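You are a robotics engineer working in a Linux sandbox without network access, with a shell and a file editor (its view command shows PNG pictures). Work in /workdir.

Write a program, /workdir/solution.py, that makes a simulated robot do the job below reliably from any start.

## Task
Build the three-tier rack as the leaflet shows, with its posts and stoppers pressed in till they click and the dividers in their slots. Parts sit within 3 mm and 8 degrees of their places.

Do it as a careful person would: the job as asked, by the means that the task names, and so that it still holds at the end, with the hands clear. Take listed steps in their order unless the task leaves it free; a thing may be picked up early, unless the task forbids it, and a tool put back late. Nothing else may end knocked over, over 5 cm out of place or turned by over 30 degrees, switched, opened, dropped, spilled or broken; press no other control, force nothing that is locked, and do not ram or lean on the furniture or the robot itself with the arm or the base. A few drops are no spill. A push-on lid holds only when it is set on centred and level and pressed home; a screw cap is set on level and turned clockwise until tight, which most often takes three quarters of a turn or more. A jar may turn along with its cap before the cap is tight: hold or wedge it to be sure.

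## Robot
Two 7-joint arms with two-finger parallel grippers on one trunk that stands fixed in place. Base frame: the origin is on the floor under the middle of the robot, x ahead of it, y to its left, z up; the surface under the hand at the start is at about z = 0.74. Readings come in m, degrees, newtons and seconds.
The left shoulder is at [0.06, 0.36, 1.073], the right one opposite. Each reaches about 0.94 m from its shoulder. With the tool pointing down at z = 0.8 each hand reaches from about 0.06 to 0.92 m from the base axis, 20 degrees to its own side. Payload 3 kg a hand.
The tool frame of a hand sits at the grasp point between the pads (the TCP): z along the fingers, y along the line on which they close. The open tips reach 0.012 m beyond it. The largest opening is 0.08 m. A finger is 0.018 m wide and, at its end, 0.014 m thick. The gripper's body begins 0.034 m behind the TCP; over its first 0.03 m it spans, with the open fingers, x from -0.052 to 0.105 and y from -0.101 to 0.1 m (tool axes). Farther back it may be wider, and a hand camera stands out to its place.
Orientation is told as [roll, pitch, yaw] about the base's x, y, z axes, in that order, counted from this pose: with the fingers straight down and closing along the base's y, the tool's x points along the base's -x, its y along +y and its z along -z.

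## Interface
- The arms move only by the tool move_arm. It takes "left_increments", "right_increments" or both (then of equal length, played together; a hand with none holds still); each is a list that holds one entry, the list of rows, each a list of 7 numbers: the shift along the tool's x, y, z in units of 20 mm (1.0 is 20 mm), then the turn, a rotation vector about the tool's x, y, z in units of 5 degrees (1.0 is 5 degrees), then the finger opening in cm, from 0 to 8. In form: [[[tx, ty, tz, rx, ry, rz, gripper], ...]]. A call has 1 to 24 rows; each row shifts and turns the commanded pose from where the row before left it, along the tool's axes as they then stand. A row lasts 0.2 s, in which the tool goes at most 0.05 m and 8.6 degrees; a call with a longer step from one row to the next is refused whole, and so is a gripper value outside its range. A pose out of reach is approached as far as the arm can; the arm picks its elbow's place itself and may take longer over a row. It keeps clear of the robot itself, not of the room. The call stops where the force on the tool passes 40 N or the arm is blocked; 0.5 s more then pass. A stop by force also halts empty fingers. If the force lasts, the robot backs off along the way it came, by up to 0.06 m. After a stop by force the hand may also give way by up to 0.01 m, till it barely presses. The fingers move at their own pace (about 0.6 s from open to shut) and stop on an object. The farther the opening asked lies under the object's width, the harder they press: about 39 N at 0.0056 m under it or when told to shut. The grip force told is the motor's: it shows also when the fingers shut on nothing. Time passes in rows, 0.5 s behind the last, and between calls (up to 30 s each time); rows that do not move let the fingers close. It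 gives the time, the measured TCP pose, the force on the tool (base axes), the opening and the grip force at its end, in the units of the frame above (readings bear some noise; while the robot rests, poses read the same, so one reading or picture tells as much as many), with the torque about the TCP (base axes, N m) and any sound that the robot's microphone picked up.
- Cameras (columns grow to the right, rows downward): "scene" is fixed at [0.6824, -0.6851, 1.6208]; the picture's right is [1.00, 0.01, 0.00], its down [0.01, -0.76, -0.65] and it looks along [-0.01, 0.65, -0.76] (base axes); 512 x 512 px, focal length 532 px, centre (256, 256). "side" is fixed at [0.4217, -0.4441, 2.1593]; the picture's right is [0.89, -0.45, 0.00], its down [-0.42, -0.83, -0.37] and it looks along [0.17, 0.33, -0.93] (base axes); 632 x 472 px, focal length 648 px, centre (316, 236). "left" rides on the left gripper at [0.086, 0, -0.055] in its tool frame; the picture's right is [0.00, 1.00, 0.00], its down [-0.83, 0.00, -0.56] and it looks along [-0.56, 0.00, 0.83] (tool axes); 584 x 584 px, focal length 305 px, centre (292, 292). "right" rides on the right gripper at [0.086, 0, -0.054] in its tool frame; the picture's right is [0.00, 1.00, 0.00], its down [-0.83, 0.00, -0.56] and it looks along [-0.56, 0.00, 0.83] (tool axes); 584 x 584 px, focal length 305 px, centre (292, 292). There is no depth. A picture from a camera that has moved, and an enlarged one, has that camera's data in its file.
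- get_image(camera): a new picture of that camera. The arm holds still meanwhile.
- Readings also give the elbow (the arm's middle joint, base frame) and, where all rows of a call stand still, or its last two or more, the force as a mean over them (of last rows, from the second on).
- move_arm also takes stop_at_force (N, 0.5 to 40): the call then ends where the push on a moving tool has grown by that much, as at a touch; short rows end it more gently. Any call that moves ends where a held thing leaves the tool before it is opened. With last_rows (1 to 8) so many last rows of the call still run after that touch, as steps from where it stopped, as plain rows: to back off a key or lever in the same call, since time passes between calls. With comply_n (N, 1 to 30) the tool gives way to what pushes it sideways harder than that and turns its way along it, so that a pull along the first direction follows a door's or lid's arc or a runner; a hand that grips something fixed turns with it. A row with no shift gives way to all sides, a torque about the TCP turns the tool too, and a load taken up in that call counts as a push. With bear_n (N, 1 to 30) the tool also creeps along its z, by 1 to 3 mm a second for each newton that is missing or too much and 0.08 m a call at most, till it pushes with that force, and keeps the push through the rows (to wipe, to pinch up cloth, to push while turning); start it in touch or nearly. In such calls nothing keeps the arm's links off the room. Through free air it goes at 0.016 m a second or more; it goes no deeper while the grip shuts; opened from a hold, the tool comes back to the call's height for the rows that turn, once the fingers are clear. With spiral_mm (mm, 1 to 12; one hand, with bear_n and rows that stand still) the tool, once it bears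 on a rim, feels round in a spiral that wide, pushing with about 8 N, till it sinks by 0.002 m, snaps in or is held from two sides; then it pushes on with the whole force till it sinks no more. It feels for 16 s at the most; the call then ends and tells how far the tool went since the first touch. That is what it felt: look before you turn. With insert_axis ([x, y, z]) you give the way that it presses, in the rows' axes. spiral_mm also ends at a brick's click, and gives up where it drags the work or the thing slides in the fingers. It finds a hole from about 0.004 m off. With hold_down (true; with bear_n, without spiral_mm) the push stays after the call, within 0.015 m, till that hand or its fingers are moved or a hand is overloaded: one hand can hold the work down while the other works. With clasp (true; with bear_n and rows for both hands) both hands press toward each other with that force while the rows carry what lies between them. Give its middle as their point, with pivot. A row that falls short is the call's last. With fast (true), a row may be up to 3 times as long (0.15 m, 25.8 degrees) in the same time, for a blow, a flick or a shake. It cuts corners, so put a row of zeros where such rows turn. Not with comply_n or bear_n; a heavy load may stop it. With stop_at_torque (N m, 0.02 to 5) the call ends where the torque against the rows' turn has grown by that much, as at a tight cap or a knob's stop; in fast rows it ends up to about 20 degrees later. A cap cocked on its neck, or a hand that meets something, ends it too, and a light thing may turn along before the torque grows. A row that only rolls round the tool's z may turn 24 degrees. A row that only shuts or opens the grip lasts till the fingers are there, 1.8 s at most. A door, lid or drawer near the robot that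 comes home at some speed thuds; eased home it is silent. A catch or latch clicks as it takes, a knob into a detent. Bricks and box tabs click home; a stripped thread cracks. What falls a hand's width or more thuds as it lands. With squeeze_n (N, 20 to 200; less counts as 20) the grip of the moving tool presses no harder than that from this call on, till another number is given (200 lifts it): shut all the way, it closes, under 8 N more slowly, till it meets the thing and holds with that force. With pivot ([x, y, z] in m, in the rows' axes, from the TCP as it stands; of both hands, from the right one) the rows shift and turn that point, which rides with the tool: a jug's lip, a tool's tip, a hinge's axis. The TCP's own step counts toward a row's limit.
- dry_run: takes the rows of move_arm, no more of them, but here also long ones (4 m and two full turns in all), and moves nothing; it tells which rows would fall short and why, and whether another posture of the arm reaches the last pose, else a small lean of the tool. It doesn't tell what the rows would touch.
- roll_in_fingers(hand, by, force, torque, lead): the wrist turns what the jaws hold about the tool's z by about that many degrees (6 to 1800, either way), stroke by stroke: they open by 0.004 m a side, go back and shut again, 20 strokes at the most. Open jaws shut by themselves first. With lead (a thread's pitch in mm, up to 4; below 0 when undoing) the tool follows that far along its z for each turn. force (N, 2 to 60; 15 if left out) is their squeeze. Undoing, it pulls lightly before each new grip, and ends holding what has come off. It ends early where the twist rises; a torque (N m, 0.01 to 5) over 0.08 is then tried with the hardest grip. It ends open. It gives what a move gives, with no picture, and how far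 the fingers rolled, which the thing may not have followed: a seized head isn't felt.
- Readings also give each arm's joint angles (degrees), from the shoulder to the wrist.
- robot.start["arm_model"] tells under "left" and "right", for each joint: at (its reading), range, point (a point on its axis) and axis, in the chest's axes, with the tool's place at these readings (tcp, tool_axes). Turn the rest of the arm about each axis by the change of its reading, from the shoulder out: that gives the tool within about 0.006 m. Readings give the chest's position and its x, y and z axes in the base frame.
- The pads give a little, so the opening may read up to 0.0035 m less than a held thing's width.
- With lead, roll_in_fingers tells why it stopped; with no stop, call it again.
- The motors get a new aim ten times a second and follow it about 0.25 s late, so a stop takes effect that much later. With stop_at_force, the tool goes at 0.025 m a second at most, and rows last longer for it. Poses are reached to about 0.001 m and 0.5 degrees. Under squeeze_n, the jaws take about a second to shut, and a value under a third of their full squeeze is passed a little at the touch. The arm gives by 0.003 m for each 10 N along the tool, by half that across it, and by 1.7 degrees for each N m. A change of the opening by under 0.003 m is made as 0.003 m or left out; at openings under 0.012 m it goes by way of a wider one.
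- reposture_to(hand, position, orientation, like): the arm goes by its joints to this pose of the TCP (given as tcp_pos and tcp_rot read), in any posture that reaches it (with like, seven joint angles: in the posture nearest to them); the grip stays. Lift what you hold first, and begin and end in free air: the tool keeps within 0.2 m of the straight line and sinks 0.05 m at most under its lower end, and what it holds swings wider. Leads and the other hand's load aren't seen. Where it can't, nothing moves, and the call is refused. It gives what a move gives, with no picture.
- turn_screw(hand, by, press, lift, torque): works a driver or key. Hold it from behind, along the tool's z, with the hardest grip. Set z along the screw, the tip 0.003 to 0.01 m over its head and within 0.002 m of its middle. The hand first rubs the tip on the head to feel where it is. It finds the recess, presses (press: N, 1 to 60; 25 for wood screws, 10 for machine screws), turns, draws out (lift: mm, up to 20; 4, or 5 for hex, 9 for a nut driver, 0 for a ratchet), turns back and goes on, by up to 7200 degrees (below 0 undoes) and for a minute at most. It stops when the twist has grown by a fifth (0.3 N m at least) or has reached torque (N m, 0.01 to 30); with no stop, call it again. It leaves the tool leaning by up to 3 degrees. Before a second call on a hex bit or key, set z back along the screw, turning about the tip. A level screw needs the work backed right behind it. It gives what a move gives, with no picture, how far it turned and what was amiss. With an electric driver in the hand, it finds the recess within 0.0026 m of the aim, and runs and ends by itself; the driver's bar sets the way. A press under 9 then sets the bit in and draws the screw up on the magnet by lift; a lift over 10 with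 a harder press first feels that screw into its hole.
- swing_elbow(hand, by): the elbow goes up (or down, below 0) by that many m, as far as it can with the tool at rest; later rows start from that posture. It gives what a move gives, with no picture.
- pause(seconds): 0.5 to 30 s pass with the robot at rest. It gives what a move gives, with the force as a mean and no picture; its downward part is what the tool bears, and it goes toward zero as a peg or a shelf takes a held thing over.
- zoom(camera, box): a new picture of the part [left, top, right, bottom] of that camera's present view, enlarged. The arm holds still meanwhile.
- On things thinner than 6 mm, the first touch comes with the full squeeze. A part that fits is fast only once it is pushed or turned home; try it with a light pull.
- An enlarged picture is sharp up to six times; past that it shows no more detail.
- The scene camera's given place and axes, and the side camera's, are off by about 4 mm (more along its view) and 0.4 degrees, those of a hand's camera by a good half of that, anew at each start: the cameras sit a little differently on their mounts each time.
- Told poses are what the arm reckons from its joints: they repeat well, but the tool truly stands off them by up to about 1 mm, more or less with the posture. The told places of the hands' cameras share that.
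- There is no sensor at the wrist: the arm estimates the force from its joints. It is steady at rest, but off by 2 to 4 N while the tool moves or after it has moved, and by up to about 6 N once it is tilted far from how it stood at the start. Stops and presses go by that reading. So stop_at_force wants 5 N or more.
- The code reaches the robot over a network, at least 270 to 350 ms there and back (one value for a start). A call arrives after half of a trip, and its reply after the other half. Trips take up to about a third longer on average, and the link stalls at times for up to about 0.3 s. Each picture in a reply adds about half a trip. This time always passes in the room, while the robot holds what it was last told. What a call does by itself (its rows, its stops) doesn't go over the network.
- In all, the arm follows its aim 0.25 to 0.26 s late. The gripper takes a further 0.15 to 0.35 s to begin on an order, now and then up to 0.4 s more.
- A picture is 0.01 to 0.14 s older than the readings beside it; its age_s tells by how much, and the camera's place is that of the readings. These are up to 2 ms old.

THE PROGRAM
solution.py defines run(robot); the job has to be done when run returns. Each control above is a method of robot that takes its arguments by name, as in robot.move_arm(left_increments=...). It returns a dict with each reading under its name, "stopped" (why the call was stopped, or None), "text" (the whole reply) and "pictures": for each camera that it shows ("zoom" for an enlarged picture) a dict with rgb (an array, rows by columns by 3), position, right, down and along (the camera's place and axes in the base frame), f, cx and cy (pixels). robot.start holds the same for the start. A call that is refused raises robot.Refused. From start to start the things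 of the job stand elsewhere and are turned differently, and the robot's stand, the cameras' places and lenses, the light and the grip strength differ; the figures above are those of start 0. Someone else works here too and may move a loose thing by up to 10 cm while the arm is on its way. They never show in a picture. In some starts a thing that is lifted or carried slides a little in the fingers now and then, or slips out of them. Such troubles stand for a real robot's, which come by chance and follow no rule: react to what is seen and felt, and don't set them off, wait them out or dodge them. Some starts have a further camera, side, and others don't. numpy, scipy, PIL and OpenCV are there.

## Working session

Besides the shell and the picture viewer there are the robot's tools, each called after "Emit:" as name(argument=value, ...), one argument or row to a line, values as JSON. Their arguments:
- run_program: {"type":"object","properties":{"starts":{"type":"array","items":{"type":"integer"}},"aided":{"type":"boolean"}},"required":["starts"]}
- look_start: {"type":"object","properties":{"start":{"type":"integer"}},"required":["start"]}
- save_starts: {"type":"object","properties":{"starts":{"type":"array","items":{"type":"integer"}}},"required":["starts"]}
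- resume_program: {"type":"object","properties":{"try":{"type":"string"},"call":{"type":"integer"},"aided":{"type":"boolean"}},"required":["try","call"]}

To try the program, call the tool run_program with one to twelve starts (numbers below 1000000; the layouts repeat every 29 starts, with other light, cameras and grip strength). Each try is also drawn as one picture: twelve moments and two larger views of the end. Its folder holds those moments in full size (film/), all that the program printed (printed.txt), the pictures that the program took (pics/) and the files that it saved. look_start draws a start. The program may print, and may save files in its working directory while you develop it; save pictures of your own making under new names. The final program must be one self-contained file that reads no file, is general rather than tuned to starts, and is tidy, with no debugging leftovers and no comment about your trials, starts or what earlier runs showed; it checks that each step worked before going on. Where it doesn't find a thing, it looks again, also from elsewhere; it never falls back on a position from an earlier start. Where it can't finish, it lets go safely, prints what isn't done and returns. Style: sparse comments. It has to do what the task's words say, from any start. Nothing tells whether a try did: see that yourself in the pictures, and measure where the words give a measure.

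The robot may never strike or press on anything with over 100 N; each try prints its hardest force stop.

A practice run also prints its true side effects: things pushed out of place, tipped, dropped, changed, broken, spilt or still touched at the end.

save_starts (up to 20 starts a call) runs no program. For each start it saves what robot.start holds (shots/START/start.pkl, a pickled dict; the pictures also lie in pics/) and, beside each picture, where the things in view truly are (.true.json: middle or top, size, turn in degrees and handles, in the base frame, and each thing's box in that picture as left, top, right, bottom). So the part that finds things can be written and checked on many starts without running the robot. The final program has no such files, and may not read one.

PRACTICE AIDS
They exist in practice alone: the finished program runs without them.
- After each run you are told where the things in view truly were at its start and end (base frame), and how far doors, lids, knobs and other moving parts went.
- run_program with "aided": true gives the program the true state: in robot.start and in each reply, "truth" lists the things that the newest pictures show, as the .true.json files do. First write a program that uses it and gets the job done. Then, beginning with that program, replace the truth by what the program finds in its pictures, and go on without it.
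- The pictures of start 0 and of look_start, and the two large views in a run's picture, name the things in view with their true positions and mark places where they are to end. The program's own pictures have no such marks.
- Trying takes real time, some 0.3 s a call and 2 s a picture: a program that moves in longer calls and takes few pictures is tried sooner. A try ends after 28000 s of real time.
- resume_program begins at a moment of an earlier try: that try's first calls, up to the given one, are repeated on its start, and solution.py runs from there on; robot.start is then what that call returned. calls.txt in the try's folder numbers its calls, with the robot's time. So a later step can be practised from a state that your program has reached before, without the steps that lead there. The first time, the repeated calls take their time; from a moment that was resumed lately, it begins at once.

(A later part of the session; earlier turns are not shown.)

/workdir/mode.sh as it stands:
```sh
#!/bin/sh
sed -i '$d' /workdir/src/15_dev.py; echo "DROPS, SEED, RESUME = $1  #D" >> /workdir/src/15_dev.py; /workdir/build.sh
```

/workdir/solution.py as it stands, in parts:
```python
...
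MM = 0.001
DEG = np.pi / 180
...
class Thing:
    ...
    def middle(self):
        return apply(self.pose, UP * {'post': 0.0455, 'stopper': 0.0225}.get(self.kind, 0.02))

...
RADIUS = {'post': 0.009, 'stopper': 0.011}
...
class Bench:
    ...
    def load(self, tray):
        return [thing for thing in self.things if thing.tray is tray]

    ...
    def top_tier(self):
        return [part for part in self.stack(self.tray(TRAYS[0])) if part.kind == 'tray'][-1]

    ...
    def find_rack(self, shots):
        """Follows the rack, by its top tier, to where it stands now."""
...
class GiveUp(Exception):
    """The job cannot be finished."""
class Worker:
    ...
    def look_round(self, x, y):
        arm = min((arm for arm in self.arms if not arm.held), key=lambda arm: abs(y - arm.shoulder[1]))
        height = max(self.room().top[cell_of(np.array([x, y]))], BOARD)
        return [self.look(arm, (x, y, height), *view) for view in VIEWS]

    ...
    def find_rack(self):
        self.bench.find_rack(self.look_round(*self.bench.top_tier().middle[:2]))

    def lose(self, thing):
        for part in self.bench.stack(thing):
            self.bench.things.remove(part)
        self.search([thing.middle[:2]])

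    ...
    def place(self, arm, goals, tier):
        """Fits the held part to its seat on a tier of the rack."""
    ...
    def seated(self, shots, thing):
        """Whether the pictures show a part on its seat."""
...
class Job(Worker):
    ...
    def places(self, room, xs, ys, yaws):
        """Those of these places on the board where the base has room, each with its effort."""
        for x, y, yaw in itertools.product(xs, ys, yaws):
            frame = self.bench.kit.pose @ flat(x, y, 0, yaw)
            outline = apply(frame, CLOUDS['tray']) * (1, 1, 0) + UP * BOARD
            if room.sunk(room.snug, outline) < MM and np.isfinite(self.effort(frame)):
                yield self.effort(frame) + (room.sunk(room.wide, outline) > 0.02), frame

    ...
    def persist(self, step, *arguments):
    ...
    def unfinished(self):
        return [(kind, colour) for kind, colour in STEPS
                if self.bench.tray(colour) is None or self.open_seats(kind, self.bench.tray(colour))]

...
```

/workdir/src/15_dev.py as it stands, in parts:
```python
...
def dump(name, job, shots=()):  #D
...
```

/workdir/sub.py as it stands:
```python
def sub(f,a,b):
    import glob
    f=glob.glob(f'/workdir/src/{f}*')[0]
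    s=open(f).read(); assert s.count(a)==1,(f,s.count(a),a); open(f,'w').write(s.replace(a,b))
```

```bash
cd /workdir && for r in 049_start246 053_start258 054_start270; do ls -l --time-style=full-iso runs/$r | awk '{print $6,$7,$9}' | grep -E 'solution|film.png|printed'; done; tail -n1 runs/054_start*/calls.txt; cat runs/049_start253/printed.txt; sed -n 1,275p src/20_vision.py
```

```text
1970-01-01 00:00:00.000000000 film.png
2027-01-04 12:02:33.256693925 printed.txt
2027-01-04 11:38:55.514871808 solution.py
1970-01-01 00:00:00.000000000 film.png
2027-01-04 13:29:24.840067690 printed.txt
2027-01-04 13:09:38.262841331 solution.py
1970-01-01 00:00:00.000000000 film.png
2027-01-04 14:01:02.084516231 printed.txt
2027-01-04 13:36:33.207770159 solution.py
==> runs/054_start270/calls.txt <==
516 1141.7 s reposture_to

==> runs/054_start271/calls.txt <==
517 1138.5 s reposture_to

==> runs/054_start272/calls.txt <==
559 1209.9 s reposture_to

==> runs/054_start273/calls.txt <==
525 1155.0 s reposture_to

==> runs/054_start274/calls.txt <==
531 1156.3 s reposture_to

==> runs/054_start275/calls.txt <==
476 1061.4 s move_arm

==> runs/054_start276/calls.txt <==
554 1194.7 s reposture_to

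==> runs/054_start277/calls.txt <==
546 1137.3 s reposture_to

==> runs/054_start278/calls.txt <==
604 1316.9 s reposture_to

==> runs/054_start279/calls.txt <==
529 1148.7 s reposture_to

==> runs/054_start280/calls.txt <==
490 1074.7 s reposture_to

==> runs/054_start281/calls.txt <==
522 1086.9 s move_arm
Trying again, as the white post slipped out.
Trying again, as no post can be brought to its place.
Trying again, as no post can be brought to its place.
Trying again, as no post can be brought to its place.
Trying again, as no post can be brought to its place.
Trying again, as no post can be brought to its place.
Trying again, as no post can be brought to its place.
Trying again, as no post can be brought to its place.
Trying again, as no post can be brought to its place.
The rack is not finished, as no post can be brought to its place. Still missing: a post on the pink tray, a tray on the pink tray, a divider on the teal tray, a stopper on the teal tray.


def ramp(value, zero, one):
    return np.clip((value - zero) / (one - zero), 0, 1)


def sample(image, pixels):
    """Bilinear values at picture coordinates, shaped (rows, columns, 2)."""
    at = (pixels - 0.5).astype(np.float32)
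    return cv2.remap(image, at[..., 0], at[..., 1], cv2.INTER_LINEAR, borderMode=cv2.BORDER_REPLICATE)


def nudge(frame, twist):
    """The motion by a small shift and turn given in the axes of a frame."""
    origin, axes = frame[:3, 3], frame[:3, :3]
    turn = spin(axes @ twist[3:])
    return pose(origin + axes @ twist[:3] - turn @ origin, turn)


def spread(shift, turn):
    return np.concatenate([np.broadcast_to(shift, 3) * MM, np.broadcast_to(turn, 3) * DEG])


def camera_pose(picture):
    axes = np.column_stack([picture['right'], picture['down'], picture['along']])
    return pose(picture['position'], Rotation.from_matrix(axes).as_matrix())


def chroma(rgb):
    red, green, blue = np.moveaxis(np.log(rgb + 4), -1, 0)
    return red - green, blue - green, rgb[..., 1]


class Eye:
    """A hand camera's mounting error and colour cast."""

    def __init__(self, picture):
        self.trim = np.eye(4)
        # The hand's white body at the foot of the picture gives a first idea of how the table will look.
        u, v, light = chroma(np.median(picture['rgb'][-12:], axis=(0, 1)))
        self.woods = [(u + 0.18, v - 0.3, 0.55 * light)]


class Shot:
    def __init__(self, picture, eye, hands):
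        self.eye, self.hands = eye, hands
        self.told = camera_pose(picture)
        self.drift = np.eye(4)
        self.f = picture['f']
        self.centre = np.array([picture['cx'], picture['cy']], float)
        self.rgb = cv2.GaussianBlur(np.asarray(picture['rgb'], np.float32), (0, 0), 0.7)
        self.size = np.array(self.rgb.shape[1::-1])
        self.wood = self.find_wood()
        self.maps = {}

    @property
    def pose(self):
        return self.told @ self.eye.trim @ self.drift

    def project(self, points):
        local = apply(inverse(self.pose), points)
        depth = local[..., 2]
        return self.centre + self.f * local[..., :2] / np.maximum(depth, 1e-3)[..., None], depth

    def rays(self, pixels):
        local = np.concatenate([(pixels - self.centre) / self.f, np.ones_like(pixels[..., :1])], -1)
        return unit(local) @ self.pose[:3, :3].T

    def within(self, pixels, margin=3):
        return ((pixels > margin) & (pixels < self.size - margin)).all(-1)

    def find_wood(self):
        """The table's colour, which serves as the white balance."""
        u, v, light = chroma(self.rgb[::4, ::4])
        usual = np.median(self.eye.woods, axis=0) + (0.03, -0.075, 0)
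        wood = (np.abs(u - usual[0]) < 0.175) & (np.abs(v - usual[1]) < 0.225) & (light > 35) & (light < 215)
        if wood.mean() > 0.04:
            self.eye.woods.append([np.median(channel[wood]) for channel in (u, v, light)])
        return (np.median(self.eye.woods, axis=0) + self.eye.woods[-1]) / 2

    def likeness(self, colour):
        """How much each pixel looks like this colour, from 0 to 1."""
        if colour not in self.maps:
            u, v, light = chroma(self.rgb)
            u, v, light = u - self.wood[0] + 0.18, v - self.wood[1] - 0.28, light / self.wood[2]
            if colour == 'white':
                warm = (u - v) / 0.46
                value = (ramp(warm, 0.80, 0.35) * ramp(warm, -0.65, -0.35)
                         * ramp(np.abs(u + 0.63 * v), 0.26, 0.13) * ramp(light, 0.38, 0.62))
            elif colour == 'wood':
                value = ramp(u - v, 0.05, 0.2) * ramp(light, 0.3, 0.5)
            elif colour == 'lavender':
                value = ramp(v, 0.06, 0.22) * ramp(v, 0.85, 0.65) * ramp(u, 0.26, 0.12) * ramp(u, -0.45, -0.25)
                value = value * ramp(light, 0.15, 0.3)
            elif colour == 'pink':
                value = ramp(u + 0.63 * v, 0.12, 0.32) * ramp(u, 0.12, 0.26) * ramp(v, -0.2, -0.08)
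                value = value * ramp(light, 0.1, 0.2)
            elif colour == 'teal':
                value = ramp(u, -0.2, -0.5) * ramp(v, 0.55, 0.35) * ramp(v, -0.45, -0.25)
            else:
                value = ramp(v + 1.2 * u, -0.24, -0.48) * ramp(u, -0.12, 0.02)
            self.maps[colour] = value.astype(np.float32)
        return self.maps[colour]

    def cast(self, rays, frame, solids):
        back = inverse(frame)
        origin, local = apply(back, self.pose[:3, 3]), rays @ back[:3, :3].T
        return np.min([solid.entry(origin, local) for solid in solids], axis=0)

    def free_range(self, scene, colour):
        """How far the view is open at every third pixel, which is not at all toward known things of this colour."""
        pixels = np.moveaxis(np.indices(self.size[::-1] // 3 + 1)[::-1], 0, -1) * 3 + 1.5
        rays = self.rays(pixels.reshape(-1, 2))
        reach, blind = np.full(len(rays), np.inf), np.zeros(len(rays), bool)
        for thing in scene:
            hit = self.cast(rays, thing.pose, thing.solids)
            blind, reach = np.where(hit < reach, thing.colour == colour, blind), np.minimum(reach, hit)
        for frame, solids in self.hands:
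            blind |= np.isfinite(self.cast(rays, frame, solids))
        blind = ndimage.binary_dilation(blind.reshape(pixels.shape[:2]))
        return np.where(blind, 0, reach.reshape(blind.shape))

    def cover(self, bodies, grow=0):
        """The pixels that these posed solids take up."""
        mask = np.zeros(self.size[::-1], np.uint8)
        for frame, solids in bodies:
            for solid in solids:
                local = apply(inverse(self.pose) @ frame, solid.points)
                front, behind = local[local[:, 2] > 0.004], local[local[:, 2] <= 0.004]
                if len(front):
                    cuts = [a + (b - a) * (a[2] - 0.004) / (a[2] - b[2]) for a in front[:8] for b in behind[:8]]
                    local = np.vstack([front, *cuts])
                    pixels = np.clip(self.centre + self.f * local[:, :2] / local[:, 2:], -20000, 20000)
                    cv2.fillConvexPoly(mask, cv2.convexHull(pixels.astype(np.int32)), 1)
        if grow:
            mask = cv2.dilate(mask, np.ones((2 * grow + 1, 2 * grow + 1), np.uint8))
        return mask

    def outline(self, thing, scene, faint=False):
        """Points on the thing's silhouette that should show, with their pixels and outward normals."""
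        points, normals = [], []
        for solid in thing.solids:
            corners = apply(thing.pose, solid.points)
            pixels, depth = self.project(corners)
            if depth.min() < 0.02 or (pixels.max(0) < 0).any() or (pixels.min(0) > self.size).any():
                continue
            a = cv2.convexHull(pixels.astype(np.float32), returnPoints=False).ravel()
            b = np.roll(a, -1)
            run = pixels[b] - pixels[a]
            length = np.linalg.norm(run, axis=1)
            ends = np.cumsum(length)
            stops = np.arange(1.0, ends[-1], max(3.0, 1.5 * MM * self.f / depth.mean()))
            side = np.searchsorted(ends, stops)
            part = (1 - (ends[side] - stops) / length[side])[:, None]
            normal = unit(run[side])[:, ::-1] * (1, -1)
            outward = np.sign(((pixels[a[side]] - pixels[a].mean(0)) * normal).sum(1))
            points.append(corners[a[side]] * (1 - part) + corners[b[side]] * part)
            normals.append(normal * outward[:, None])
        if not points:
            return np.zeros((0, 3)), np.zeros((0, 2)), np.zeros((0, 2))
        points, normals = np.vstack(points), np.vstack(normals)
        pixels, depth = self.project(points)
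        keep = self.within(pixels, 6)
        points, normals, pixels, depth = points[keep], normals[keep], pixels[keep], depth[keep]
        outside = self.rays(pixels + normals * np.maximum(2, MM * self.f / depth)[:, None])
        direct = self.rays(pixels)
        distance = np.linalg.norm(points - self.pose[:3, 3], axis=1)
        clear = np.ones(len(points), bool)
        for other in scene:
            hit = self.cast(outside, other.pose, other.solids)
            blends = other is thing or (other.colour == thing.colour and not faint)
            clear &= np.isinf(hit) if blends else hit > distance + 4 * MM * (other.colour == thing.colour)
            if other is not thing:
                clear &= self.cast(direct, other.pose, other.solids) > distance - MM
        for frame, solids in self.hands:
            clear &= np.isinf(self.cast(outside, frame, solids)) & (self.cast(direct, frame, solids) > distance)
        return points[clear], pixels[clear], normals[clear]

    def edges(self, thing, scene, span, faint=False):
        """How far the seen edge lies outside the expected one in m, and how that changes as each point moves."""
        faint = faint and thing.colour == 'white'
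        points, pixels, normals = self.outline(thing, scene, faint)
        if not len(points):
            return points, points, np.zeros(0), np.zeros(0)
        local = apply(inverse(self.pose), points)
        grain = local[:, 2] / self.f
        step = np.maximum(span / grain, 2.5) / 10
        ticks = np.arange(-16, 17)
        line = pixels[:, None] + normals[:, None] * (step[:, None] * ticks)[..., None]
        total = np.cumsum(sample(self.likeness(thing.colour), line), axis=1)
        at = np.arange(6, 27)
        inside = (total[:, at - 1] - total[:, at - 5]) / 4
        drop = inside - (total[:, at + 6] - total[:, at]) / 6
        if faint:
            u, v, light = chroma(sample(self.rgb, line))
            tone = np.cumsum(np.dstack([3 * u, 3 * v, np.log(light + 4)]), axis=1)
            jump = np.linalg.norm(tone[:, at - 1] - tone[:, at - 4] - tone[:, at + 3] + tone[:, at], axis=2) / 3
            drop = np.maximum(drop, 0.7 * ramp(inside, 0.2, 0.6) * jump / (jump + 0.2))
        best = np.argmax(drop * (1 - 0.002 * ticks[at] ** 2), axis=1)
        found = (drop[np.arange(len(best)), best] > 0.3) & (best > 0) & (best < 20)
        offset = ticks[at][best] * step

        fine = np.maximum(0.5, step / 2)[:, None] * np.arange(-6, 7)
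        line = pixels[:, None] + normals[:, None] * (offset[:, None] + fine)[..., None]
        change = np.diff(sample(self.rgb, line) ** 1.5, axis=1)
        way = unit(change[:, 2:-2].sum(1))
        slope = (change * way[:, None]).sum(2)
        slope = np.maximum(slope - 0.4 * slope[:, 2:-2].max(1, keepdims=True), 0) + 1e-6
        offset = offset + (slope * (fine[:, 1:] + fine[:, :-1]) / 2).sum(1) / slope.sum(1)

        across = np.column_stack([normals, -(normals * local[:, :2]).sum(1) / local[:, 2]]) @ self.pose[:3, :3].T
        return points, across, np.where(found, offset * grain, np.nan), grain


class Loose:
    """Things that a fit may move as one, about a frame and within a prior spread."""

    def __init__(self, things, frame, sigma):
        self.things, self.frame, self.sigma = things, frame, sigma


def fit(shots, scene, groups, spans=(6, 3, 1.5), drifts=None, trim=None, faint=False):
    """Lays the outlines of the groups on the pictures. Gives each thing's count of points and the share that fit."""
    drifts = drifts or {}
    eyes = list({id(shot.eye): shot.eye for shot in shots}.values()) if trim is not None else []
    owners = [*groups, *drifts, *eyes]
    column = {id(owner): 6 * k for k, owner in enumerate(owners)}
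    sigma = np.concatenate([group.sigma for group in groups] + list(drifts.values()) + [trim] * len(eyes))
    sigma = np.maximum(sigma, 1e-7)
    total = np.zeros(len(sigma))

    def lever(points, across, frame):
        return np.hstack([across @ frame[:3, :3], np.cross(points - frame[:3, 3], across) @ frame[:3, :3]])

    for span in spans:
        blocks, tally = [], {thing: [0, 0] for group in groups for thing in group.things}
        for shot, group in itertools.product(shots, groups):
            for thing in group.things:
                points, across, offset, grain = shot.edges(thing, scene, span * MM, faint)
                tally[thing][0] += len(offset)
                found = np.isfinite(offset)
                if found.sum() < 4:
                    continue
                points, across = points[found], across[found]
                rows = np.zeros((len(points), len(sigma)))
                rows[:, column[id(group)]:][:, :6] = lever(points, across, group.frame)
                for owner in (shot, shot.eye):
                    if id(owner) in column:
                        rows[:, column[id(owner)]:][:, :6] = -lever(points, across, shot.pose)
                noise = np.hypot(0.12 * MM, 0.35 * grain[found])
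                blocks.append((thing, rows * sigma, offset[found], noise, min(1.0, 25 / len(points))))
        if not blocks:
            break
        rows, offset, noise = (np.concatenate([entry[k] for entry in blocks]) for k in (1, 2, 3))
        share = np.concatenate([np.full(len(entry[2]), entry[4]) for entry in blocks])
        move = np.zeros(len(sigma))
        for width in (0.6, 0.3, 0.15, 0.08):
            scale = np.maximum(width * span * MM, 2 * noise)
            weight = share / noise ** 2 / (1 + ((offset - rows @ move) / scale) ** 2) ** 2
            move = np.linalg.solve(rows.T @ (rows * weight[:, None]) + np.eye(len(sigma)),
                                   rows.T @ (offset * weight) - total)
        total += move
        for thing, rows, offset, noise, _ in blocks:
            tally[thing][1] += int((np.abs(offset - rows @ move) < 0.3 * MM + 2 * noise).sum())
        for owner, twist in zip(owners, (move * sigma).reshape(-1, 6)):
            if isinstance(owner, Loose):
                motion = nudge(owner.frame, twist)
                owner.frame = pose(apply(motion, owner.frame[:3, 3]), owner.frame[:3, :3])
                for thing in owner.things:
                    thing.pose = motion @ thing.pose
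            elif isinstance(owner, Shot):
                owner.drift = owner.drift @ nudge(np.eye(4), twist)
            else:
                owner.trim = owner.trim @ nudge(np.eye(4), twist)
    return {thing: (seen, good / max(seen, 1)) for thing, (seen, good) in tally.items()}
```

```bash
cd /workdir && cat src/30_bench.py
```

```text
CELL = 0.002
CORNER = np.array([0.34, -0.76])
CELLS = (400, 740)
FLOOR = CORNER + CELL * np.moveaxis(np.indices(CELLS), 0, -1)
FIXTURES = [block((-34, 285), (-390, 390), (-9, 0)), block((-21, 21), (-105, 105), (0, 15.5)),
            block((-21, 76), (178, 375), (0, 15.5)), block((-32, 106), (-366, -170), (0, 12.5))]
POST_HOLES = [(x, y) for x in (0.0, 0.055) for y in (0.199, 0.251, 0.303, 0.355)]
DIVIDER_HOLES = [(0.037, y) for y in (-0.190, -0.242, -0.294, -0.346)]
STOPPER_HOLES = [(0.0, y) for y in (-0.084, -0.028, 0.028, 0.084)]
COUNTS = {'tray': 3, 'post': 8, 'divider': 4, 'stopper': 4}
RADIUS = {'post': 0.009, 'stopper': 0.011}
SKINS = {kind: np.vstack([solid.cloud(0.0013) for solid in solids]) for kind, solids in SHAPES.items()}
LEAFLET = Solid([(up * 0.5 + back, across, up * 0.866) for up in (0, 0.297) for across in (-0.21, 0.21)
                 for back in (0, 0.004)])


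def cell_of(points):
    index = np.rint((points[..., :2] - CORNER) / CELL).astype(int)
    return np.clip(index[..., 0], 0, CELLS[0] - 1), np.clip(index[..., 1], 0, CELLS[1] - 1)


def disc(radius):
    size = 2 * int(round(radius / CELL)) + 1
    return cv2.getStructuringElement(cv2.MORPH_ELLIPSE, (size, size))


def chart(shots, colour, heights, hidden=()):
    """A map from above of where the colour shows at all of these heights."""
    total, count = np.zeros(CELLS), np.full(CELLS, 1e-3)
    for shot in shots:
        blind = shot.cover(shot.hands + [(thing.pose, thing.solids) for thing in hidden], 3)
        value, weight = 1.0, 1.0
        for height in heights:
            pixels, depth = shot.project(np.dstack([FLOOR, np.full(CELLS, height)]))
            pixels = np.clip(pixels, -10, 3000)
            value = np.minimum(value, sample(shot.likeness(colour), pixels))
            weight = weight * (shot.within(pixels) & (depth > 0.04) & (sample(blind, pixels) == 0))
        above = max(shot.pose[2, 3] - heights[0], 0.01)
        weight = weight * above / (above ** 2 + ((FLOOR - shot.pose[:2, 3]) ** 2).sum(-1))
        total += weight * value
        count += weight
    return (total / count).astype(np.float32)


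def peaks(image, length, width, margin, turns, count, least):
    """The places (x, y, yaw) where a rectangle of this size stands out on a chart."""
    reach = int((np.hypot(length, width) / 2 + 2 * margin) / CELL) + 1
    x, y = (np.indices((2 * reach + 1,) * 2) - reach) * CELL
    best, angle, shapes = np.full(CELLS, -1.0), np.zeros(CELLS, int), []
    for k in range(turns):
        cos, sin = np.cos(np.pi * k / turns), np.sin(np.pi * k / turns)
        gap = np.maximum(np.abs(x * cos + y * sin) - length / 2, np.abs(y * cos - x * sin) - width / 2)
        inside, ring = gap <= 1e-6, (gap > 0.4 * margin) & (gap <= 1.4 * margin)
        score = cv2.filter2D(image, -1, (inside / inside.sum() - ring / ring.sum()).astype(np.float32))
        angle[score > best], best = k, np.maximum(best, score)
        shapes.append(gap <= min(width / 2 + 0.006, 0.012) + 0.004)
    best = np.pad(best, reach, constant_values=-1)
    found = []
    while len(found) < count and best.max() > least:
        i, j = np.array(np.unravel_index(best.argmax(), best.shape)) - reach
        found.append((*FLOOR[i, j], 180 * angle[i, j] / turns))
        best[i:i + 2 * reach + 1, j:j + 2 * reach + 1][shapes[angle[i, j]]] = -1
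    return found


def level_trays(shots, colour, height):
    image = cv2.morphologyEx(chart(shots, colour, (height + 0.005, height + 0.036)), cv2.MORPH_CLOSE, disc(0.006))
    return [Thing('tray', colour, flat(x, y, height, yaw))
            for x, y, yaw in peaks(image, 0.186, 0.126, 0.012, 45, 1, 0.25)]


def centred(kind, colour, middle, turn):
    thing = Thing(kind, colour, pose(turn=turn))
    thing.pose[:3, 3] = middle - thing.middle
    return thing


def moved(thing, shift):
    return Thing(thing.kind, thing.colour, pose(shift) @ thing.pose)


def lying(kind, middle, bearing, tipped=90):
    """A post or stopper on its side, with its lower peg pointing to the bearing."""
    return centred(kind, 'white', middle, spin(UP * bearing * DEG) @ spin([0, -tipped * DEG, 0]))


def readings(kind, colour, clump):
    """The ways in which a part could lie to make up a clump of points."""
    middle = (clump.min(0) + clump.max(0) + 2 * clump.mean(0)) / 4
    long = np.linalg.svd(clump - middle, full_matrices=False)[2][0]
    if kind == 'stopper':
        return [lying(kind, middle, bearing) for bearing in range(0, 360, 45)] + [lying(kind, middle, 0, 0)]
    if kind == 'post':
        low = clump[clump[:, 2] < clump[:, 2].min() + 2 * RADIUS[kind]]
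        level = heading(np.linalg.svd((low - low.mean(0))[:, :2], full_matrices=False)[2][0])
        return ([lying(kind, middle, heading(-axis), np.arccos(axis[2]) / DEG) for axis in (long, -long, UP)]
                + [lying(kind, low.mean(0), level + turn) for turn in (0, 180)])
    upright = flat(0, 0, 0, heading(long))[:3, :3]
    return [centred(kind, colour, middle, upright @ spin([tipped * DEG, 0, 0]))
            for tipped in ((0,) if kind == 'tray' else (0, 90))]


def shadowed(shots, scene, thing):
    """A tray or a divider, moved till its silhouettes cover the most of its colour and the least of any other."""
    half = np.array([0.098, 0.068, 0.02] if thing.kind == 'tray' else [0.06, 0.002, 0.02])
    corners = np.array(list(itertools.product((-1, 1), repeat=3))) * half
    first, second = np.array([(k, k | bit) for k in range(8) for bit in (1, 2, 4) if not k & bit]).T
    known, views = [(part.pose, part.solids) for part in scene if part.colour == thing.colour], []
    for shot in shots:
        pixel, depth = shot.project(thing.middle)
        if shot.within(pixel) and 0.1 < depth < 0.5:
            blind = shot.cover(shot.hands + known, 2)
            shown = cv2.morphologyEx(shot.likeness(thing.colour), cv2.MORPH_CLOSE, np.ones((7, 7), np.uint8))
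            views.append((shot, np.cumsum(((2 * shown - 1) * (1 - blind))[::5], axis=1) * depth ** 2))
    random, mean, scatter = np.random.default_rng(0), np.zeros(6), np.diag(spread(15, 25) ** 2)
    for _ in range(25):
        twists = random.multivariate_normal(mean, scatter, 200)
        points = corners @ (spin(twists[:, 3:]) @ thing.pose[:3, :3]).transpose(0, 2, 1) + twists[:, None, :3]
        score = np.zeros(len(twists))
        for shot, sums in views[-6:]:
            x, y = np.moveaxis(shot.project(points + thing.middle)[0][:, :, None], -1, 0)
            rows = np.arange(len(sums))
            part = (5 * rows + 0.5 - y[:, first]) / (y[:, second] - y[:, first] + 1e-9)
            cuts, inside = x[:, first] + part * (x[:, second] - x[:, first]), np.abs(part - 0.5) <= 0.5
            left, right = (np.clip(ends, 0, sums.shape[1] - 1).astype(int) for ends in (
                np.where(inside, cuts, np.inf).min(1), np.where(inside, cuts, -np.inf).max(1)))
            score += ((sums[rows, right] - sums[rows, left]) * inside.any(1)).sum(1)
        best = twists[np.argsort(-score)[:25]]
        mean, scatter = best.mean(0), 0.3 * scatter + 0.7 * (best - mean).T @ (best - mean) / len(best)
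    turn = spin(mean[3:]) @ thing.pose[:3, :3]
    return centred(thing.kind, thing.colour, thing.middle + mean[:3], turn if turn[2, 2] > 0 else turn * (-1, 1, -1))


def levelled(divider, floor):
    """A fallen divider without a slight tilt across, and laid flat if most of it is over an even floor."""
    cloud, long, middle = apply(divider.pose, divider.solids[0].cloud(0.006)), divider.pose[:3, 0], divider.middle
    under = floor[cell_of(cloud)]
    level = under[under < cloud[:, 2] + 0.008].max(initial=TABLE)
    if abs(divider.pose[2, 1]) > np.cos(10 * DEG) and (np.abs(under - level) < MM).mean() > 0.55:
        long, middle = square(long, UP), np.append(middle[:2], level + 1.9 * MM)
    elif abs(lean(divider.pose) - 90) > 6:
        return divider
    across = unit(np.cross(long, UP))
    return centred('divider', 'yellow', middle, np.column_stack([long, np.cross(across, long), across]))


def resting(thing, shift=8.0, rise=0.3, tilt=0.05):
    """How a thing that stands or lies somewhere may differ from its supposed pose."""
    if thing.kind not in RADIUS:
        return Loose([thing], pose(thing.middle), spread((shift, shift, rise), (tilt, tilt, shift)))
    if thing.upright:
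        return Loose([thing], pose(thing.pose[:3, 3]), spread((shift, shift, rise), (tilt, tilt, 0)))
    frame = flat(*thing.middle, heading(thing.pose[:3, 2]))
    return Loose([thing], frame, spread((shift, shift, rise), (0, 10 * tilt, 4 * shift)))


class Bench:
    """What is known of the things on the table."""

    def __init__(self):
        self.things = []
        self.kit = self.leaflet = None
        self.bare = np.zeros(CELLS, np.uint8)
        self.doubts = []

    @property
    def scene(self):
        return self.things + [thing for thing in (self.kit, self.leaflet) if thing]

    def loose(self, *kinds):
        return [thing for thing in self.things if thing.kind in kinds and thing.tray is None]

    def tray(self, colour):
        return next((thing for thing in self.things if thing.kind == 'tray' and thing.colour == colour), None)

    def load(self, tray):
        return [thing for thing in self.things if thing.tray is tray]

    def from_rack(self, thing):
        x, y, _ = np.abs(apply(inverse(self.tray(TRAYS[0]).pose), thing.middle))
        return np.linalg.norm(np.maximum(np.subtract((x, y), SOCKETS[-1]), 0))

    def in_front(self, point):
        """Whether no holder stands between a point and the table's near edge."""
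        return apply(inverse(self.kit.pose), point)[0] < 0.115

    def heights(self, things):
        top = np.full(CELLS, TABLE, np.float32)
        if self.leaflet:
            back, across = np.moveaxis((FLOOR - self.leaflet.pose[:2, 3]) @ self.leaflet.pose[:2, :2], -1, 0)
            top += np.clip(1.75 * back, 0, 0.265) * (np.abs(across) < 0.215)
        things, parts = things + [self.kit] * bool(self.kit), np.zeros_like(top)
        tilted = [thing for thing in things if thing.kind != 'stopper' and np.abs(thing.pose[2, :3]).max() < 0.995]
        for thing in tilted:
            skin = apply(thing.pose, SKINS[thing.kind])
            np.maximum.at(top, cell_of(skin), skin[:, 2])
        pieces = [apply(thing.pose, solid.points) for thing in things if thing not in tilted for solid in thing.solids]
        for corners in sorted(pieces, key=lambda corners: corners[:, 2].max()):
            outline = cv2.convexHull(np.rint((corners[:, 1::-1] - CORNER[::-1]) / CELL * 8).astype(np.int32))
            cv2.fillConvexPoly(parts, outline, float(corners[:, 2].max()), shift=3)
        return np.maximum(top, parts)

    def ground(self, x, y):
        if self.kit is None:
            return BOARD
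        local = apply(inverse(self.kit.pose), (x, y, BOARD))[:2]
        return max([TABLE] + [BOARD + solid.points[:, 2].max() for solid in FIXTURES
                              if (np.abs(local - solid.middle[:2]) < np.ptp(solid.points, axis=0)[:2] / 2).all()])

    def margin(self, stopper):
        """How far a stopper's centre of mass is from the nearest edge over which it could drop."""
        centre = apply(stopper.pose, 0.0205 * UP)
        lower = self.heights([]) < centre[2] - RADIUS['stopper'] - 6 * MM
        lower |= (self.bare == 0) & (FLOOR[..., 0] < self.kit.pose[0, 3])
        return np.linalg.norm(FLOOR[lower] - centre[:2], axis=1).min()

    def best_of(self, shots, guesses, instead=None, **freedom):
        """Fits each guess and gives the best with its score."""
        results, scene = [], [thing for thing in self.scene if thing is not instead]
        for thing in guesses:
            near = sorted((shot for shot in shots if len(shot.outline(thing, scene + [thing])[0]) > 8),
                          key=lambda shot: np.linalg.norm(shot.pose[:3, 3] - thing.middle))[:5]
            seen, share = fit(near, scene + [thing], [resting(thing, **freedom)], (9, 5, 3, 2))[thing]
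            results.append((thing, share * seen / (seen + 8)))
        return max(results, key=lambda result: result[1])

    def admit(self, shots, guesses, least, **freedom):
        thing, score = self.best_of(shots, guesses, **freedom)
        if score > least and not self.taken(*thing.middle[:2], thing.kind) and not self.buried(thing, []):
            self.things.append(thing)

    def buried(self, thing, others):
        return thing.middle[2] < cv2.erode(self.heights(others), disc(0.004))[cell_of(thing.middle)] - 4 * MM

    def confirm(self, shots, thing):
        """Corrects the pose of a loose thing. Tells whether it is still there, or too hidden to say otherwise."""
        guesses, freedom = [Thing(thing.kind, thing.colour, thing.pose)], {}
        if thing.kind in RADIUS and not thing.upright:
            bearings = heading(-thing.pose[:3, 2]) + np.arange(0, 360, 60 if thing.kind == 'stopper' else 180)
            guesses += [lying(thing.kind, thing.middle, bearing, tipped) for bearing in bearings
                        for tipped in ((90, 73) if thing.kind == 'stopper' else (90,))]
            freedom = dict(rise=1, tilt=0.2)
        found, score = self.best_of(shots, guesses, thing, **freedom)
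        note(f'   confirm {thing} {score:.2f} moved', mm(found.middle - thing.middle), 'lean', round(lean(found.pose)), 'turn', round(wrap(heading(found.pose[:3, 1]) - heading(thing.pose[:3, 1])), 1))  #D
        if score > 0.45:
            self.move(thing, found.pose)
        return score > 0.45 or sum(len(shot.outline(thing, self.scene)[0]) for shot in shots) < 30

    def stack(self, thing):
        """A thing with all that it carries."""
        return [thing] + [upper for part in self.load(thing) for upper in self.stack(part)]

    def move(self, thing, frame):
        motion = frame @ inverse(thing.pose)
        for part in self.stack(thing):
            moved = motion @ part.pose
            part.pose = pose(moved[:3, 3], Rotation.from_matrix(moved[:3, :3]).as_matrix())

    def missing(self, kind):
        return COUNTS[kind] - sum(thing.kind == kind for thing in self.things)

    def find_trays(self, shots, least=0.5):
        for colour in TRAYS:
            if self.tray(colour) is None:
                for guess in level_trays(shots, colour, BOARD):
                    self.admit(shots, [guess], least)

    def top_tier(self):
        return [part for part in self.stack(self.tray(TRAYS[0])) if part.kind == 'tray'][-1]

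    def move_rack(self, tier, frame):
        base = self.tray(TRAYS[0])
        self.move(base, frame @ inverse(tier.pose) @ base.pose)

    def find_rack(self, shots):
        """Follows the rack, by its top tier, to where it stands now."""
        base, tier = self.tray(TRAYS[0]), self.top_tier()
        former = tier.pose
        for guess in level_trays(shots, tier.colour, former[2, 3]):
            yaw = heading(former[:3, 0])
            frame = flat(*guess.pose[:3, 3], yaw + wrap(heading(guess.pose[:3, 0]) - yaw, 180))
            self.move_rack(tier, frame)
            group = Loose(self.stack(base), frame, spread((8, 8, 0), (0, 0, 8)))
            seen, share = fit(shots, self.scene, [group], (9, 5, 3, 2))[tier]
            if seen < 100 or share < 0.45:
                self.move_rack(tier, former)
        note('   rack moved', twist(inverse(former) @ tier.pose))  #D

    def free_holes(self, kind):
        """The poses in which a part of this kind could stand in its holder."""
        level = 0.0 if kind == 'divider' else HOLDER - PEG - BOARD
        holes = {'post': POST_HOLES, 'divider': DIVIDER_HOLES, 'stopper': STOPPER_HOLES}.get(kind, [])
        return [frame for frame in (self.kit.pose @ flat(x, y, level) for x, y in holes)
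                if not self.taken(*frame[:2, 3], kind)]

    def find_standing(self, shots):
        if self.missing('divider'):
            image = chart(shots, 'yellow', (HOLDER + 0.005, BOARD + 0.037))
            for x, y, yaw in peaks(image, 0.115, 0.003, 0.008, 60, 6, 0.25):
                if self.missing('divider') and not self.taken(x, y, 'divider'):
                    self.admit(shots, [Thing('divider', 'yellow', flat(x, y, BOARD, yaw))], 0.4)
        if self.missing('post'):
            image = chart(shots, 'white', (0.79, 0.805, 0.82, 0.835))
            for x, y, _ in peaks(image, 0.01, 0.01, 0.01, 1, 14, 0.25):
                if self.missing('post') and not self.taken(x, y, 'post'):
                    self.admit(shots, [Thing('post', 'white', flat(x, y, HOLDER - PEG))], 0.45)

    def check_holes(self, shots):
        for kind, colour in (('post', 'white'), ('divider', 'yellow')):
            for hole in self.free_holes(kind):
                if self.missing(kind):
                    self.admit(shots, [Thing(kind, colour, hole)], 0.6)

    def taken(self, x, y, kind):
        return any(np.linalg.norm(thing.middle[:2] - (x, y)) < 0.014 for thing in self.loose(kind))

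    def find_kit(self):
        """Places the board, the holders and the strip by the posts and dividers that stand in them."""
        seen = [np.array([thing.middle[:2] for thing in self.loose(kind)]) for kind in ('post', 'divider')]
        if not all(len(points) for points in seen):
            return
        holes, points = np.array(POST_HOLES + DIVIDER_HOLES), np.vstack(seen)
        best = None
        for a, b in itertools.product(POST_HOLES, DIVIDER_HOLES):
            yaw = heading(seen[0][0] - seen[1][0]) - heading(np.subtract(a, b))
            turn = spin(UP * yaw * DEG)[:2, :2]
            shift = seen[0][0] - turn @ a
            gaps = np.linalg.norm((holes @ turn.T + shift)[:, None] - points, axis=2).min(0)
            misfit = np.minimum(gaps, 0.02).sum()
            if best is None or misfit < best[0]:
                best = misfit, flat(*shift, BOARD, yaw)
        self.kit = Thing('tray', 'wood', best[1])
        self.kit.solids = FIXTURES

    def find_leaflet(self, shots):
        image = cv2.morphologyEx(chart(shots, 'white', (TABLE,), self.things), cv2.MORPH_CLOSE, disc(0.03))
        image[np.abs(FLOOR[..., 1] - self.kit.pose[1, 3]) > 0.38] = 0
        image[FLOOR[..., 0] < self.kit.pose[0, 3] + 0.25] = 0
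        for x, y, yaw in sorted(peaks(image, 0.42, 0.04, 0.015, 60, 3, 0.1)):
            leaflet = Thing('tray', 'white', flat(x, y, TABLE, wrap(yaw - 90, 180)) @ pose((-0.022, 0, 0)))
            leaflet.solids = [LEAFLET]
            if fit(shots, self.scene + [leaflet], [resting(leaflet, 10)], (25, 12, 6, 3))[leaflet][1] > 0.2:
                self.leaflet = leaflet
                return

    def find_table(self, shots):
        seen = (chart(shots, 'wood', (TABLE,), self.things) > 0.5) | (np.abs(self.heights([]) - BOARD) < MM)
        self.bare = cv2.morphologyEx(seen.astype(np.uint8), cv2.MORPH_CLOSE, disc(0.02))

    def find_stoppers(self, shots):
        if not self.missing('stopper'):
            return
        hidden = [thing for thing in self.scene if thing is not self.kit]
        image = np.max([chart(shots, 'white', (z,), hidden) for z in (0.752, 0.761, 0.773)], axis=0)
        local = (FLOOR - self.kit.pose[:2, 3]) @ self.kit.pose[:2, :2]
        near = (np.abs(local[..., 0] - 0.16) < 0.27) & (np.abs(local[..., 1]) < 0.45)
        spots = [(x, y) for x, y, _ in peaks(image, 0.016, 0.016, 0.012, 1, 30, 0.2) if near[cell_of(np.array([x, y]))]]
        for x, y in spots[:self.missing('stopper') + 3] * 2:
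            if self.missing('stopper') and not self.taken(x, y, 'stopper'):
                levels = {self.ground(x + a, y + b) for a, b in itertools.product((-0.008, 0.008), repeat=2)}
                guesses = [lying('stopper', (x, y, level + RADIUS['stopper']), bearing)
                           for level in levels for bearing in range(0, 360, 60)]
                guesses += [Thing('stopper', 'white', hole) for hole in self.free_holes('stopper')
                            if np.linalg.norm(hole[:2, 3] - (x, y)) < 0.02]
                self.admit(shots, guesses, 0.5, rise=3, tilt=1)
        self.doubts += [spot for spot in spots if not self.taken(*spot, 'stopper')][:3]

    def clumps(self, shots, colour):
        """Clumps of points close above the known surfaces that show this colour from all sides, the largest first."""
        top, floor = self.heights(self.things), FLOOR[::2, ::2]
        ceiling = cv2.dilate(top, np.ones((81, 81), np.uint8))[::2, ::2, None] + 0.05
        levels = np.arange(TABLE + CELL, ceiling.max(), 2 * CELL)
        local = (floor - self.kit.pose[:2, 3]) @ self.kit.pose[:2, :2]
        near = (np.abs(local[..., 0] - 0.13) < 0.27) & (np.abs(local[..., 1]) < 0.62)
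        grid = near[..., None] & (levels > top[::2, ::2, None]) & (levels < ceiling)
        cells = np.argwhere(grid)
        points = np.column_stack([floor[cells[:, 0], cells[:, 1]], levels[cells[:, 2]]])
        votes = np.zeros((len(points), 5))
        for shot in shots:
            pixels, depth = shot.project(points)
            seen = np.flatnonzero(shot.within(pixels) & (depth > 0.05))
            column, row = pixels[seen].astype(int).T
            sight = points[seen] - shot.pose[:3, 3]
            counts = np.linalg.norm(sight, axis=1) < shot.free_range(self.scene, colour)[row // 3, column // 3]
            alike = cv2.dilate(shot.likeness(colour), np.ones((3, 3), np.uint8))[row, column] > 0.4
            votes[seen] += counts[:, None] * np.column_stack([~alike, alike, alike[:, None] * unit(sight)])
            keep = votes[:, 0] <= len(shots) / 4
            cells, points, votes = cells[keep], points[keep], votes[keep]
        keep = (votes[:, 1] > 3.5 * votes[:, 0]) & (np.linalg.norm(votes[:, 2:], axis=1) < 0.98 * votes[:, 1])
        grid[:] = False
        grid[tuple(cells[keep].T)] = True
        labels = ndimage.label(ndimage.binary_dilation(grid))[0][tuple(cells[keep].T)]
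        sizes = np.bincount(labels, minlength=1)
        return [points[keep][labels == k] for k in np.argsort(-sizes) if sizes[k] > 12]

    def find_missing(self, shots, spot):
        """Takes in new pictures of a spot, round which other things may have been knocked about too."""
        for thing in self.loose(*COUNTS):
            if np.linalg.norm(thing.middle[:2] - spot) < 0.15:
                if self.load(thing):
                    self.find_rack(shots[-3:])
                elif not self.confirm(shots[-3:], thing) and thing.kind != 'tray':
                    self.things.remove(thing)
        self.doubts = []
        self.find_trays(shots)
        self.find_strays(shots)
        self.find_stoppers(shots)

    def find_strays(self, shots):
        """Looks for the missing parts in any place and attitude."""
        wanted = [('tray', colour) for colour in TRAYS if self.tray(colour) is None]
        wanted += [(kind, colour) for kind, colour in (('divider', 'yellow'), ('post', 'white'), ('stopper', 'white'))
                   if self.missing(kind)]
        for kind, colour in wanted:
            results = []
            for clump in self.clumps(shots, colour)[:1 if kind == 'tray' else 5]:
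                guesses = readings(kind, colour, clump)
                guesses += [shadowed(shots, self.scene, guess) for guess in guesses if kind not in RADIUS]
                thing, _ = self.best_of(shots, guesses, rise=6, tilt=5)
                thing, score = self.best_of(shots, [thing], rise=6, tilt=5)
                if kind == 'stopper' and thing.upright:
                    # On its head it looks the same but for the peg.
                    flipped = self.best_of(shots, [lying(kind, thing.middle, 0, 180)], rise=6, tilt=1)
                    thing, score = flipped if flipped[1] > score - 0.08 else (thing, score)
                results.append((thing, score * min(len(clump) / 100, 1)))
                note('   stray', kind, len(clump), clump.mean(0), mm(np.ptp(clump, axis=0)), f'{results[-1][1]:.2f}', thing.middle, 'lean', round(lean(thing.pose)))  #D
            floor = cv2.erode(self.heights(self.things), disc(0.004))
            for thing, score in sorted(results, key=lambda result: -result[1]):
                if thing.upright and any(part.tray and part.kind == kind
                                         and np.linalg.norm(part.middle - thing.middle) < 0.03 for part in self.things):
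                    continue
                if score < 0.5 or self.buried(thing, self.things):
                    self.doubts.append(thing.middle[:2])
                elif self.missing(kind) and not self.taken(*thing.middle[:2], kind):
                    self.things.append(levelled(thing, floor) if kind == 'divider' else thing)
```

```bash
cd /workdir && grep -h -E 'STEP (stopper|post)|down to|pressed' runs/053_start26[0-2]/log.txt | grep -A2 'STEP stopper' | head -50; grep -h 'pressed' runs/053*/log.txt | awk '{print $NF}' | sort | uniq -c; grep -h -o -E '[^ ]* [^ ]* (snap|click)[^.]*' runs/053_start260/log.txt | grep -v clicked | sort | uniq -c; cat sub.py; cat tab.py
```

```text
STEP stopper teal [ 0.866  -0.0297  0.9849]
   down to 9.6 mm, aside [0.1, -0.1]
   down to 9.4 mm, aside [1.2, -0.0]
--
STEP stopper teal [ 0.8664 -0.0315  0.9849]
   down to 1.4 mm, aside [-0.7, 0.2]
   pressed to -0.3 mm, clicked True
STEP stopper teal [ 0.867  -0.0314  0.9849]
   down to 1.4 mm, aside [0.5, -0.4]
   pressed to -0.2 mm, clicked True
STEP stopper teal [0.8676 0.1671 0.9849]
   down to 1.8 mm, aside [0.3, 0.7]
   pressed to 0.4 mm, clicked True
--
STEP stopper teal [ 0.841  -0.0864  0.9854]
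   down to 1.4 mm, aside [-0.2, 0.1]
   pressed to 0.3 mm, clicked True
STEP stopper teal [ 0.841  -0.0856  0.9854]
   down to 1.7 mm, aside [-0.1, 0.6]
   pressed to 0.6 mm, clicked True
STEP stopper teal [ 0.8413 -0.087   0.9854]
   down to 1.5 mm, aside [-0.1, -0.4]
   pressed to 0.0 mm, clicked True
STEP stopper teal [0.8385 0.1111 0.9852]
   down to 1.5 mm, aside [-0.0, -0.0]
   pressed to 0.3 mm, clicked True
--
STEP stopper teal [ 0.8679 -0.1264  0.9856]
   down to 0.4 mm, aside [0.4, -0.3]
   pressed to -0.9 mm, clicked True
STEP stopper teal [ 0.8669 -0.1264  0.9856]
   down to 1.4 mm, aside [0.3, 0.1]
   pressed to 0.2 mm, clicked True
STEP stopper teal [ 0.8667 -0.126   0.9856]
   down to 1.1 mm, aside [0.4, 0.0]
   pressed to -0.1 mm, clicked True
STEP stopper teal [0.8708 0.0713 0.9856]
   down to 1.6 mm, aside [-0.3, -0.5]
   pressed to 0.4 mm, clicked True
      1 False
    144 True
      5  heard: snap
      7 l heard: snap
def sub(f,a,b):
    import glob
    f=glob.glob(f'/workdir/src/{f}*')[0]
    s=open(f).read(); assert s.count(a)==1,(f,s.count(a),a); open(f,'w').write(s.replace(a,b))
import json,glob,pickle,sys
import numpy as np
for s in range(29):
    th={}
    for f in glob.glob(f'shots/{s}/pics/*.true.json'):
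        for t in json.load(open(f))['things']:
            th[(t['name'],tuple(t['centre']))]=t
    d=pickle.load(open(f'shots/{s}/start.pkl','rb'))
    print('START',s,list(d['pictures']),'L',d['left_tcp_pos'],d['left_tcp_rot'],'R',d['right_tcp_pos'],d['right_tcp_rot'],'chest',d['chest position'], 'f',d['pictures']['left']['f'],d['pictures']['right']['f'])
    print('   ',' | '.join(f"{k[0].split()[0]} {t['centre']} {t['yaw']}" for k,t in sorted(th.items()) if 'tray' in k[0]))
    print('    stop',' | '.join(f"{t['centre']} {t['yaw']} t{t['tilt']}" for k,t in sorted(th.items()) if 'stopper' in k[0]))
    P=np.array([t['centre'] for k,t in th.items() if 'post' in k[0]]);D=np.array([t['centre'] for k,t in th.items() if 'divider' in k[0]])
    print('    posts',len(P),P.mean(0).round(3),{t['yaw'] for k,t in th.items() if 'post' in k[0]},'div',len(D),D.mean(0).round(3),{t['yaw'] for k,t in th.items() if 'divider' in k[0]}, {k[0] for k in th if not any(w in k[0] for w in ('post','tray','divider','stopper'))})
```

```bash
cd /workdir && f=$(grep -l 'clicked False' runs/053*/log.txt); echo $f; grep -v '^      t' $f | grep -B12 -A22 'clicked False' | cut -c1-200; cat $(dirname $f)/printed.txt
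```

```text
runs/053_start269/log.txt
   aim (0.7675 -0.1298 1.0101 -195.1 -0.0 45.6) 1.4
   watch 77 cost 2.22 (0.7211 -0.3233 1.1342 75.0 0.0 -36.0)
   inspect [('white stopper', 67, 0.73), ('teal tray', 222, 0.8)] held [-0.1, 0.1, 1.6, -0.6, -0.4, -0.6] tier [0.7, -0.0, 0.0, -0.0, 0.0, -0.3] drift [0.6, 0.9, 0.3, -0.1, -0.2, 0.1] [-0.7, 0.3, 1.2,
   picture v055_insp_stopper
   inspect [('white stopper', 67, 0.97), ('teal tray', 223, 0.83)] held [1.0, 0.1, 0.9, -0.8, -14.9, -0.5] tier [0.7, 0.0, 0.0, -0.0, 0.0, -0.3] drift [0.6, 0.2, 0.4, -0.2, -0.2, -0.0] [0.1, 0.4, 1.1,
TROUBLE the white stopper has turned in the fingers 
STEP stopper teal [ 0.7718 -0.1309  0.9851]
   aim (0.7655 -0.1324 1.0096 -165.1 -0.9 60.5) 7.1
   watch 92 cost 2.33 (0.7719 -0.3298 1.1342 90.0 0.0 -36.0)
   inspect [('white stopper', 56, 0.89), ('teal tray', 230, 0.8)] held [0.1, 0.0, -0.5, -0.9, 0.4, -0.3] tier [-0.7, 0.2, 0.0, -0.0, 0.0, 0.0] drift [0.8, 0.3, 0.3, -0.3, -0.2, 0.1] [-0.0, -0.1, 1.1, 
   picture v056_insp_stopper
   down to 2.9 mm, aside [0.4, -0.0]
   pressed to 1.9 mm, clicked False
TROUBLE the white stopper does not click 
STEP stopper teal [ 0.7717 -0.1316  0.9851]
TROUBLE the white stopper cannot be set down as it is held 
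   aim (0.7117 0.2410 0.7676 -142.5 -1.3 -15.5) 0.4
   confirm white stopper 0.88 moved [6.6, -1.7, 0.1] lean 88 turn -1.7
   picture v057_at_stopper
   picture v058_review
   confirm lavender tray 0.88 moved [0.2, 0.7, 0.0] lean 0 turn 0.1
   confirm white stopper 0.90 moved [-1.0, -0.9, -0.9] lean 90 turn -0.4
STEP stopper teal [ 0.772  -0.1308  0.9851]
pick white stopper at [0.7173 0.2382 0.7605] left cost 3.75 (0.7225 0.2421 0.7659 -143.3 0.0 -30.0)
   confirm white stopper 0.81 moved [-0.7, -0.4, -0.1] lean 89 turn 0.4
   picture v059_at_stopper
   grip (0.7218 0.2418 0.7660 -142.9 0.0 -30.0) 0.036 cost 3.73
   aim (0.7668 -0.1322 1.0142 -165.3 -0.0 59.0) 1.9
   watch 92 cost 2.48 (0.7721 -0.3297 1.1343 90.0 0.0 -36.0)
   inspect [('white stopper', 57, 0.84), ('teal tray', 221, 0.8)] held [-0.2, 1.1, -2.1, -1.1, 1.6, -0.4] tier [-1.4, 1.1, -0.0, -0.0, -0.0, 0.1] drift [1.4, 1.9, -0.7, -0.2, -0.1, 0.2] [-0.3, 4.7, 7.
   picture v060_insp_stopper
   inspect [('white stopper', 54, 0.85), ('teal tray', 222, 0.79)] held [-0.3, 1.0, -2.1, -2.4, 1.6, 0.4] tier [-1.6, 1.1, -0.0, -0.0, -0.0, 0.1] drift [1.5, 1.9, -0.6, -0.2, -0.1, 0.2] [-0.4, 4.6, 7.
   down to 1.7 mm, aside [0.5, -0.5]
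   pressed to 0.3 mm, clicked True
Trying again, as the white stopper has turned in the fingers.
Trying again, as the white stopper does not click.
Trying again, as the white stopper cannot be set down as it is held.
The rack is built.
```

```bash
cd /workdir && python3 - <<'E'
from sub import sub
sub('60_', '''        return seen > 10 and share > 0.4 and shift < 2.6 * MM and turn.magnitude() < 2.7 * DEG
''','''        return seen > 10 and share > 0.4 and shift < 2.6 * MM and (thing.kind in RADIUS or turn.magnitude() < 2.7 * DEG)
''')
sub('60_', '''    def build(self):
        self.persist(self.survey)
        for _ in range(40):
            if not self.unfinished():
                return
            dump(f'job{self.left.time:04.0f}', self)  #D
            self.persist(self.fill, *self.unfinished()[0])
        raise GiveUp('the parts do not stay in place')
''','''    def look_over(self):
        """Checks from several sides that the parts of the top tier have stayed in their places."""
        tier = self.bench.top_tier()
        shots = self.look_round(*tier.middle[:2])
        self.bench.find_rack(shots)
        dump('over', self, shots)  #D
        for thing in self.bench.load(tier):
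            if not self.seated(shots, thing) and not self.seated(self.look_round(*thing.middle[:2]), thing):
                print(f'A {thing} is no longer seen in its place.')
                self.lose(thing)

    def build(self):
        self.persist(self.survey)
        for _ in range(40):
            dump(f'job{self.left.time:04.0f}', self)  #D
            self.persist(self.fill, *self.unfinished()[0])
            if not self.unfinished():
                self.persist(self.look_over)
            if not self.unfinished():
                return
        raise GiveUp('the parts do not stay in place')
''')
sub('60_', '''        missing = ', '.join(f'a {kind} on the {colour} tray' for kind, colour in job.unfinished())
        print(f'The rack is not finished, as {reason}. Still missing: {missing}.')
''','''        steps = ', '.join(f'the {kind}{"s" * (kind != "tray")} on the {colour} tray' for kind, colour in job.unfinished())
        print(f'The rack is not finished, as {reason}. Not complete: {steps or "the last check"}.')
''')
E
./mode.sh "{}, 0, ''"; awk 'length>120 && !/#D$/' solution.py
```

```text
2537 solution.py
        steps = ', '.join(f'the {kind}{"s" * (kind != "tray")} on the {colour} tray' for kind, colour in job.unfinished())
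```

```bash
cd /workdir && python3 - <<'E'
from sub import sub
sub('60_', '''        steps = ', '.join(f'the {kind}{"s" * (kind != "tray")} on the {colour} tray' for kind, colour in job.unfinished())
''','''        steps = ', '.join(f'the {"next tray" if kind == "tray" else kind + "s"} on the {colour} tray'
                          for kind, colour in job.unfinished())
''')
E
./mode.sh "{}, 0, ''"; awk 'length>120 && !/#D$/' solution.py; df -h /workdir | tail -1
```

```text
2538 solution.py
/dev/vda        252G   33G   49G  40% /
```

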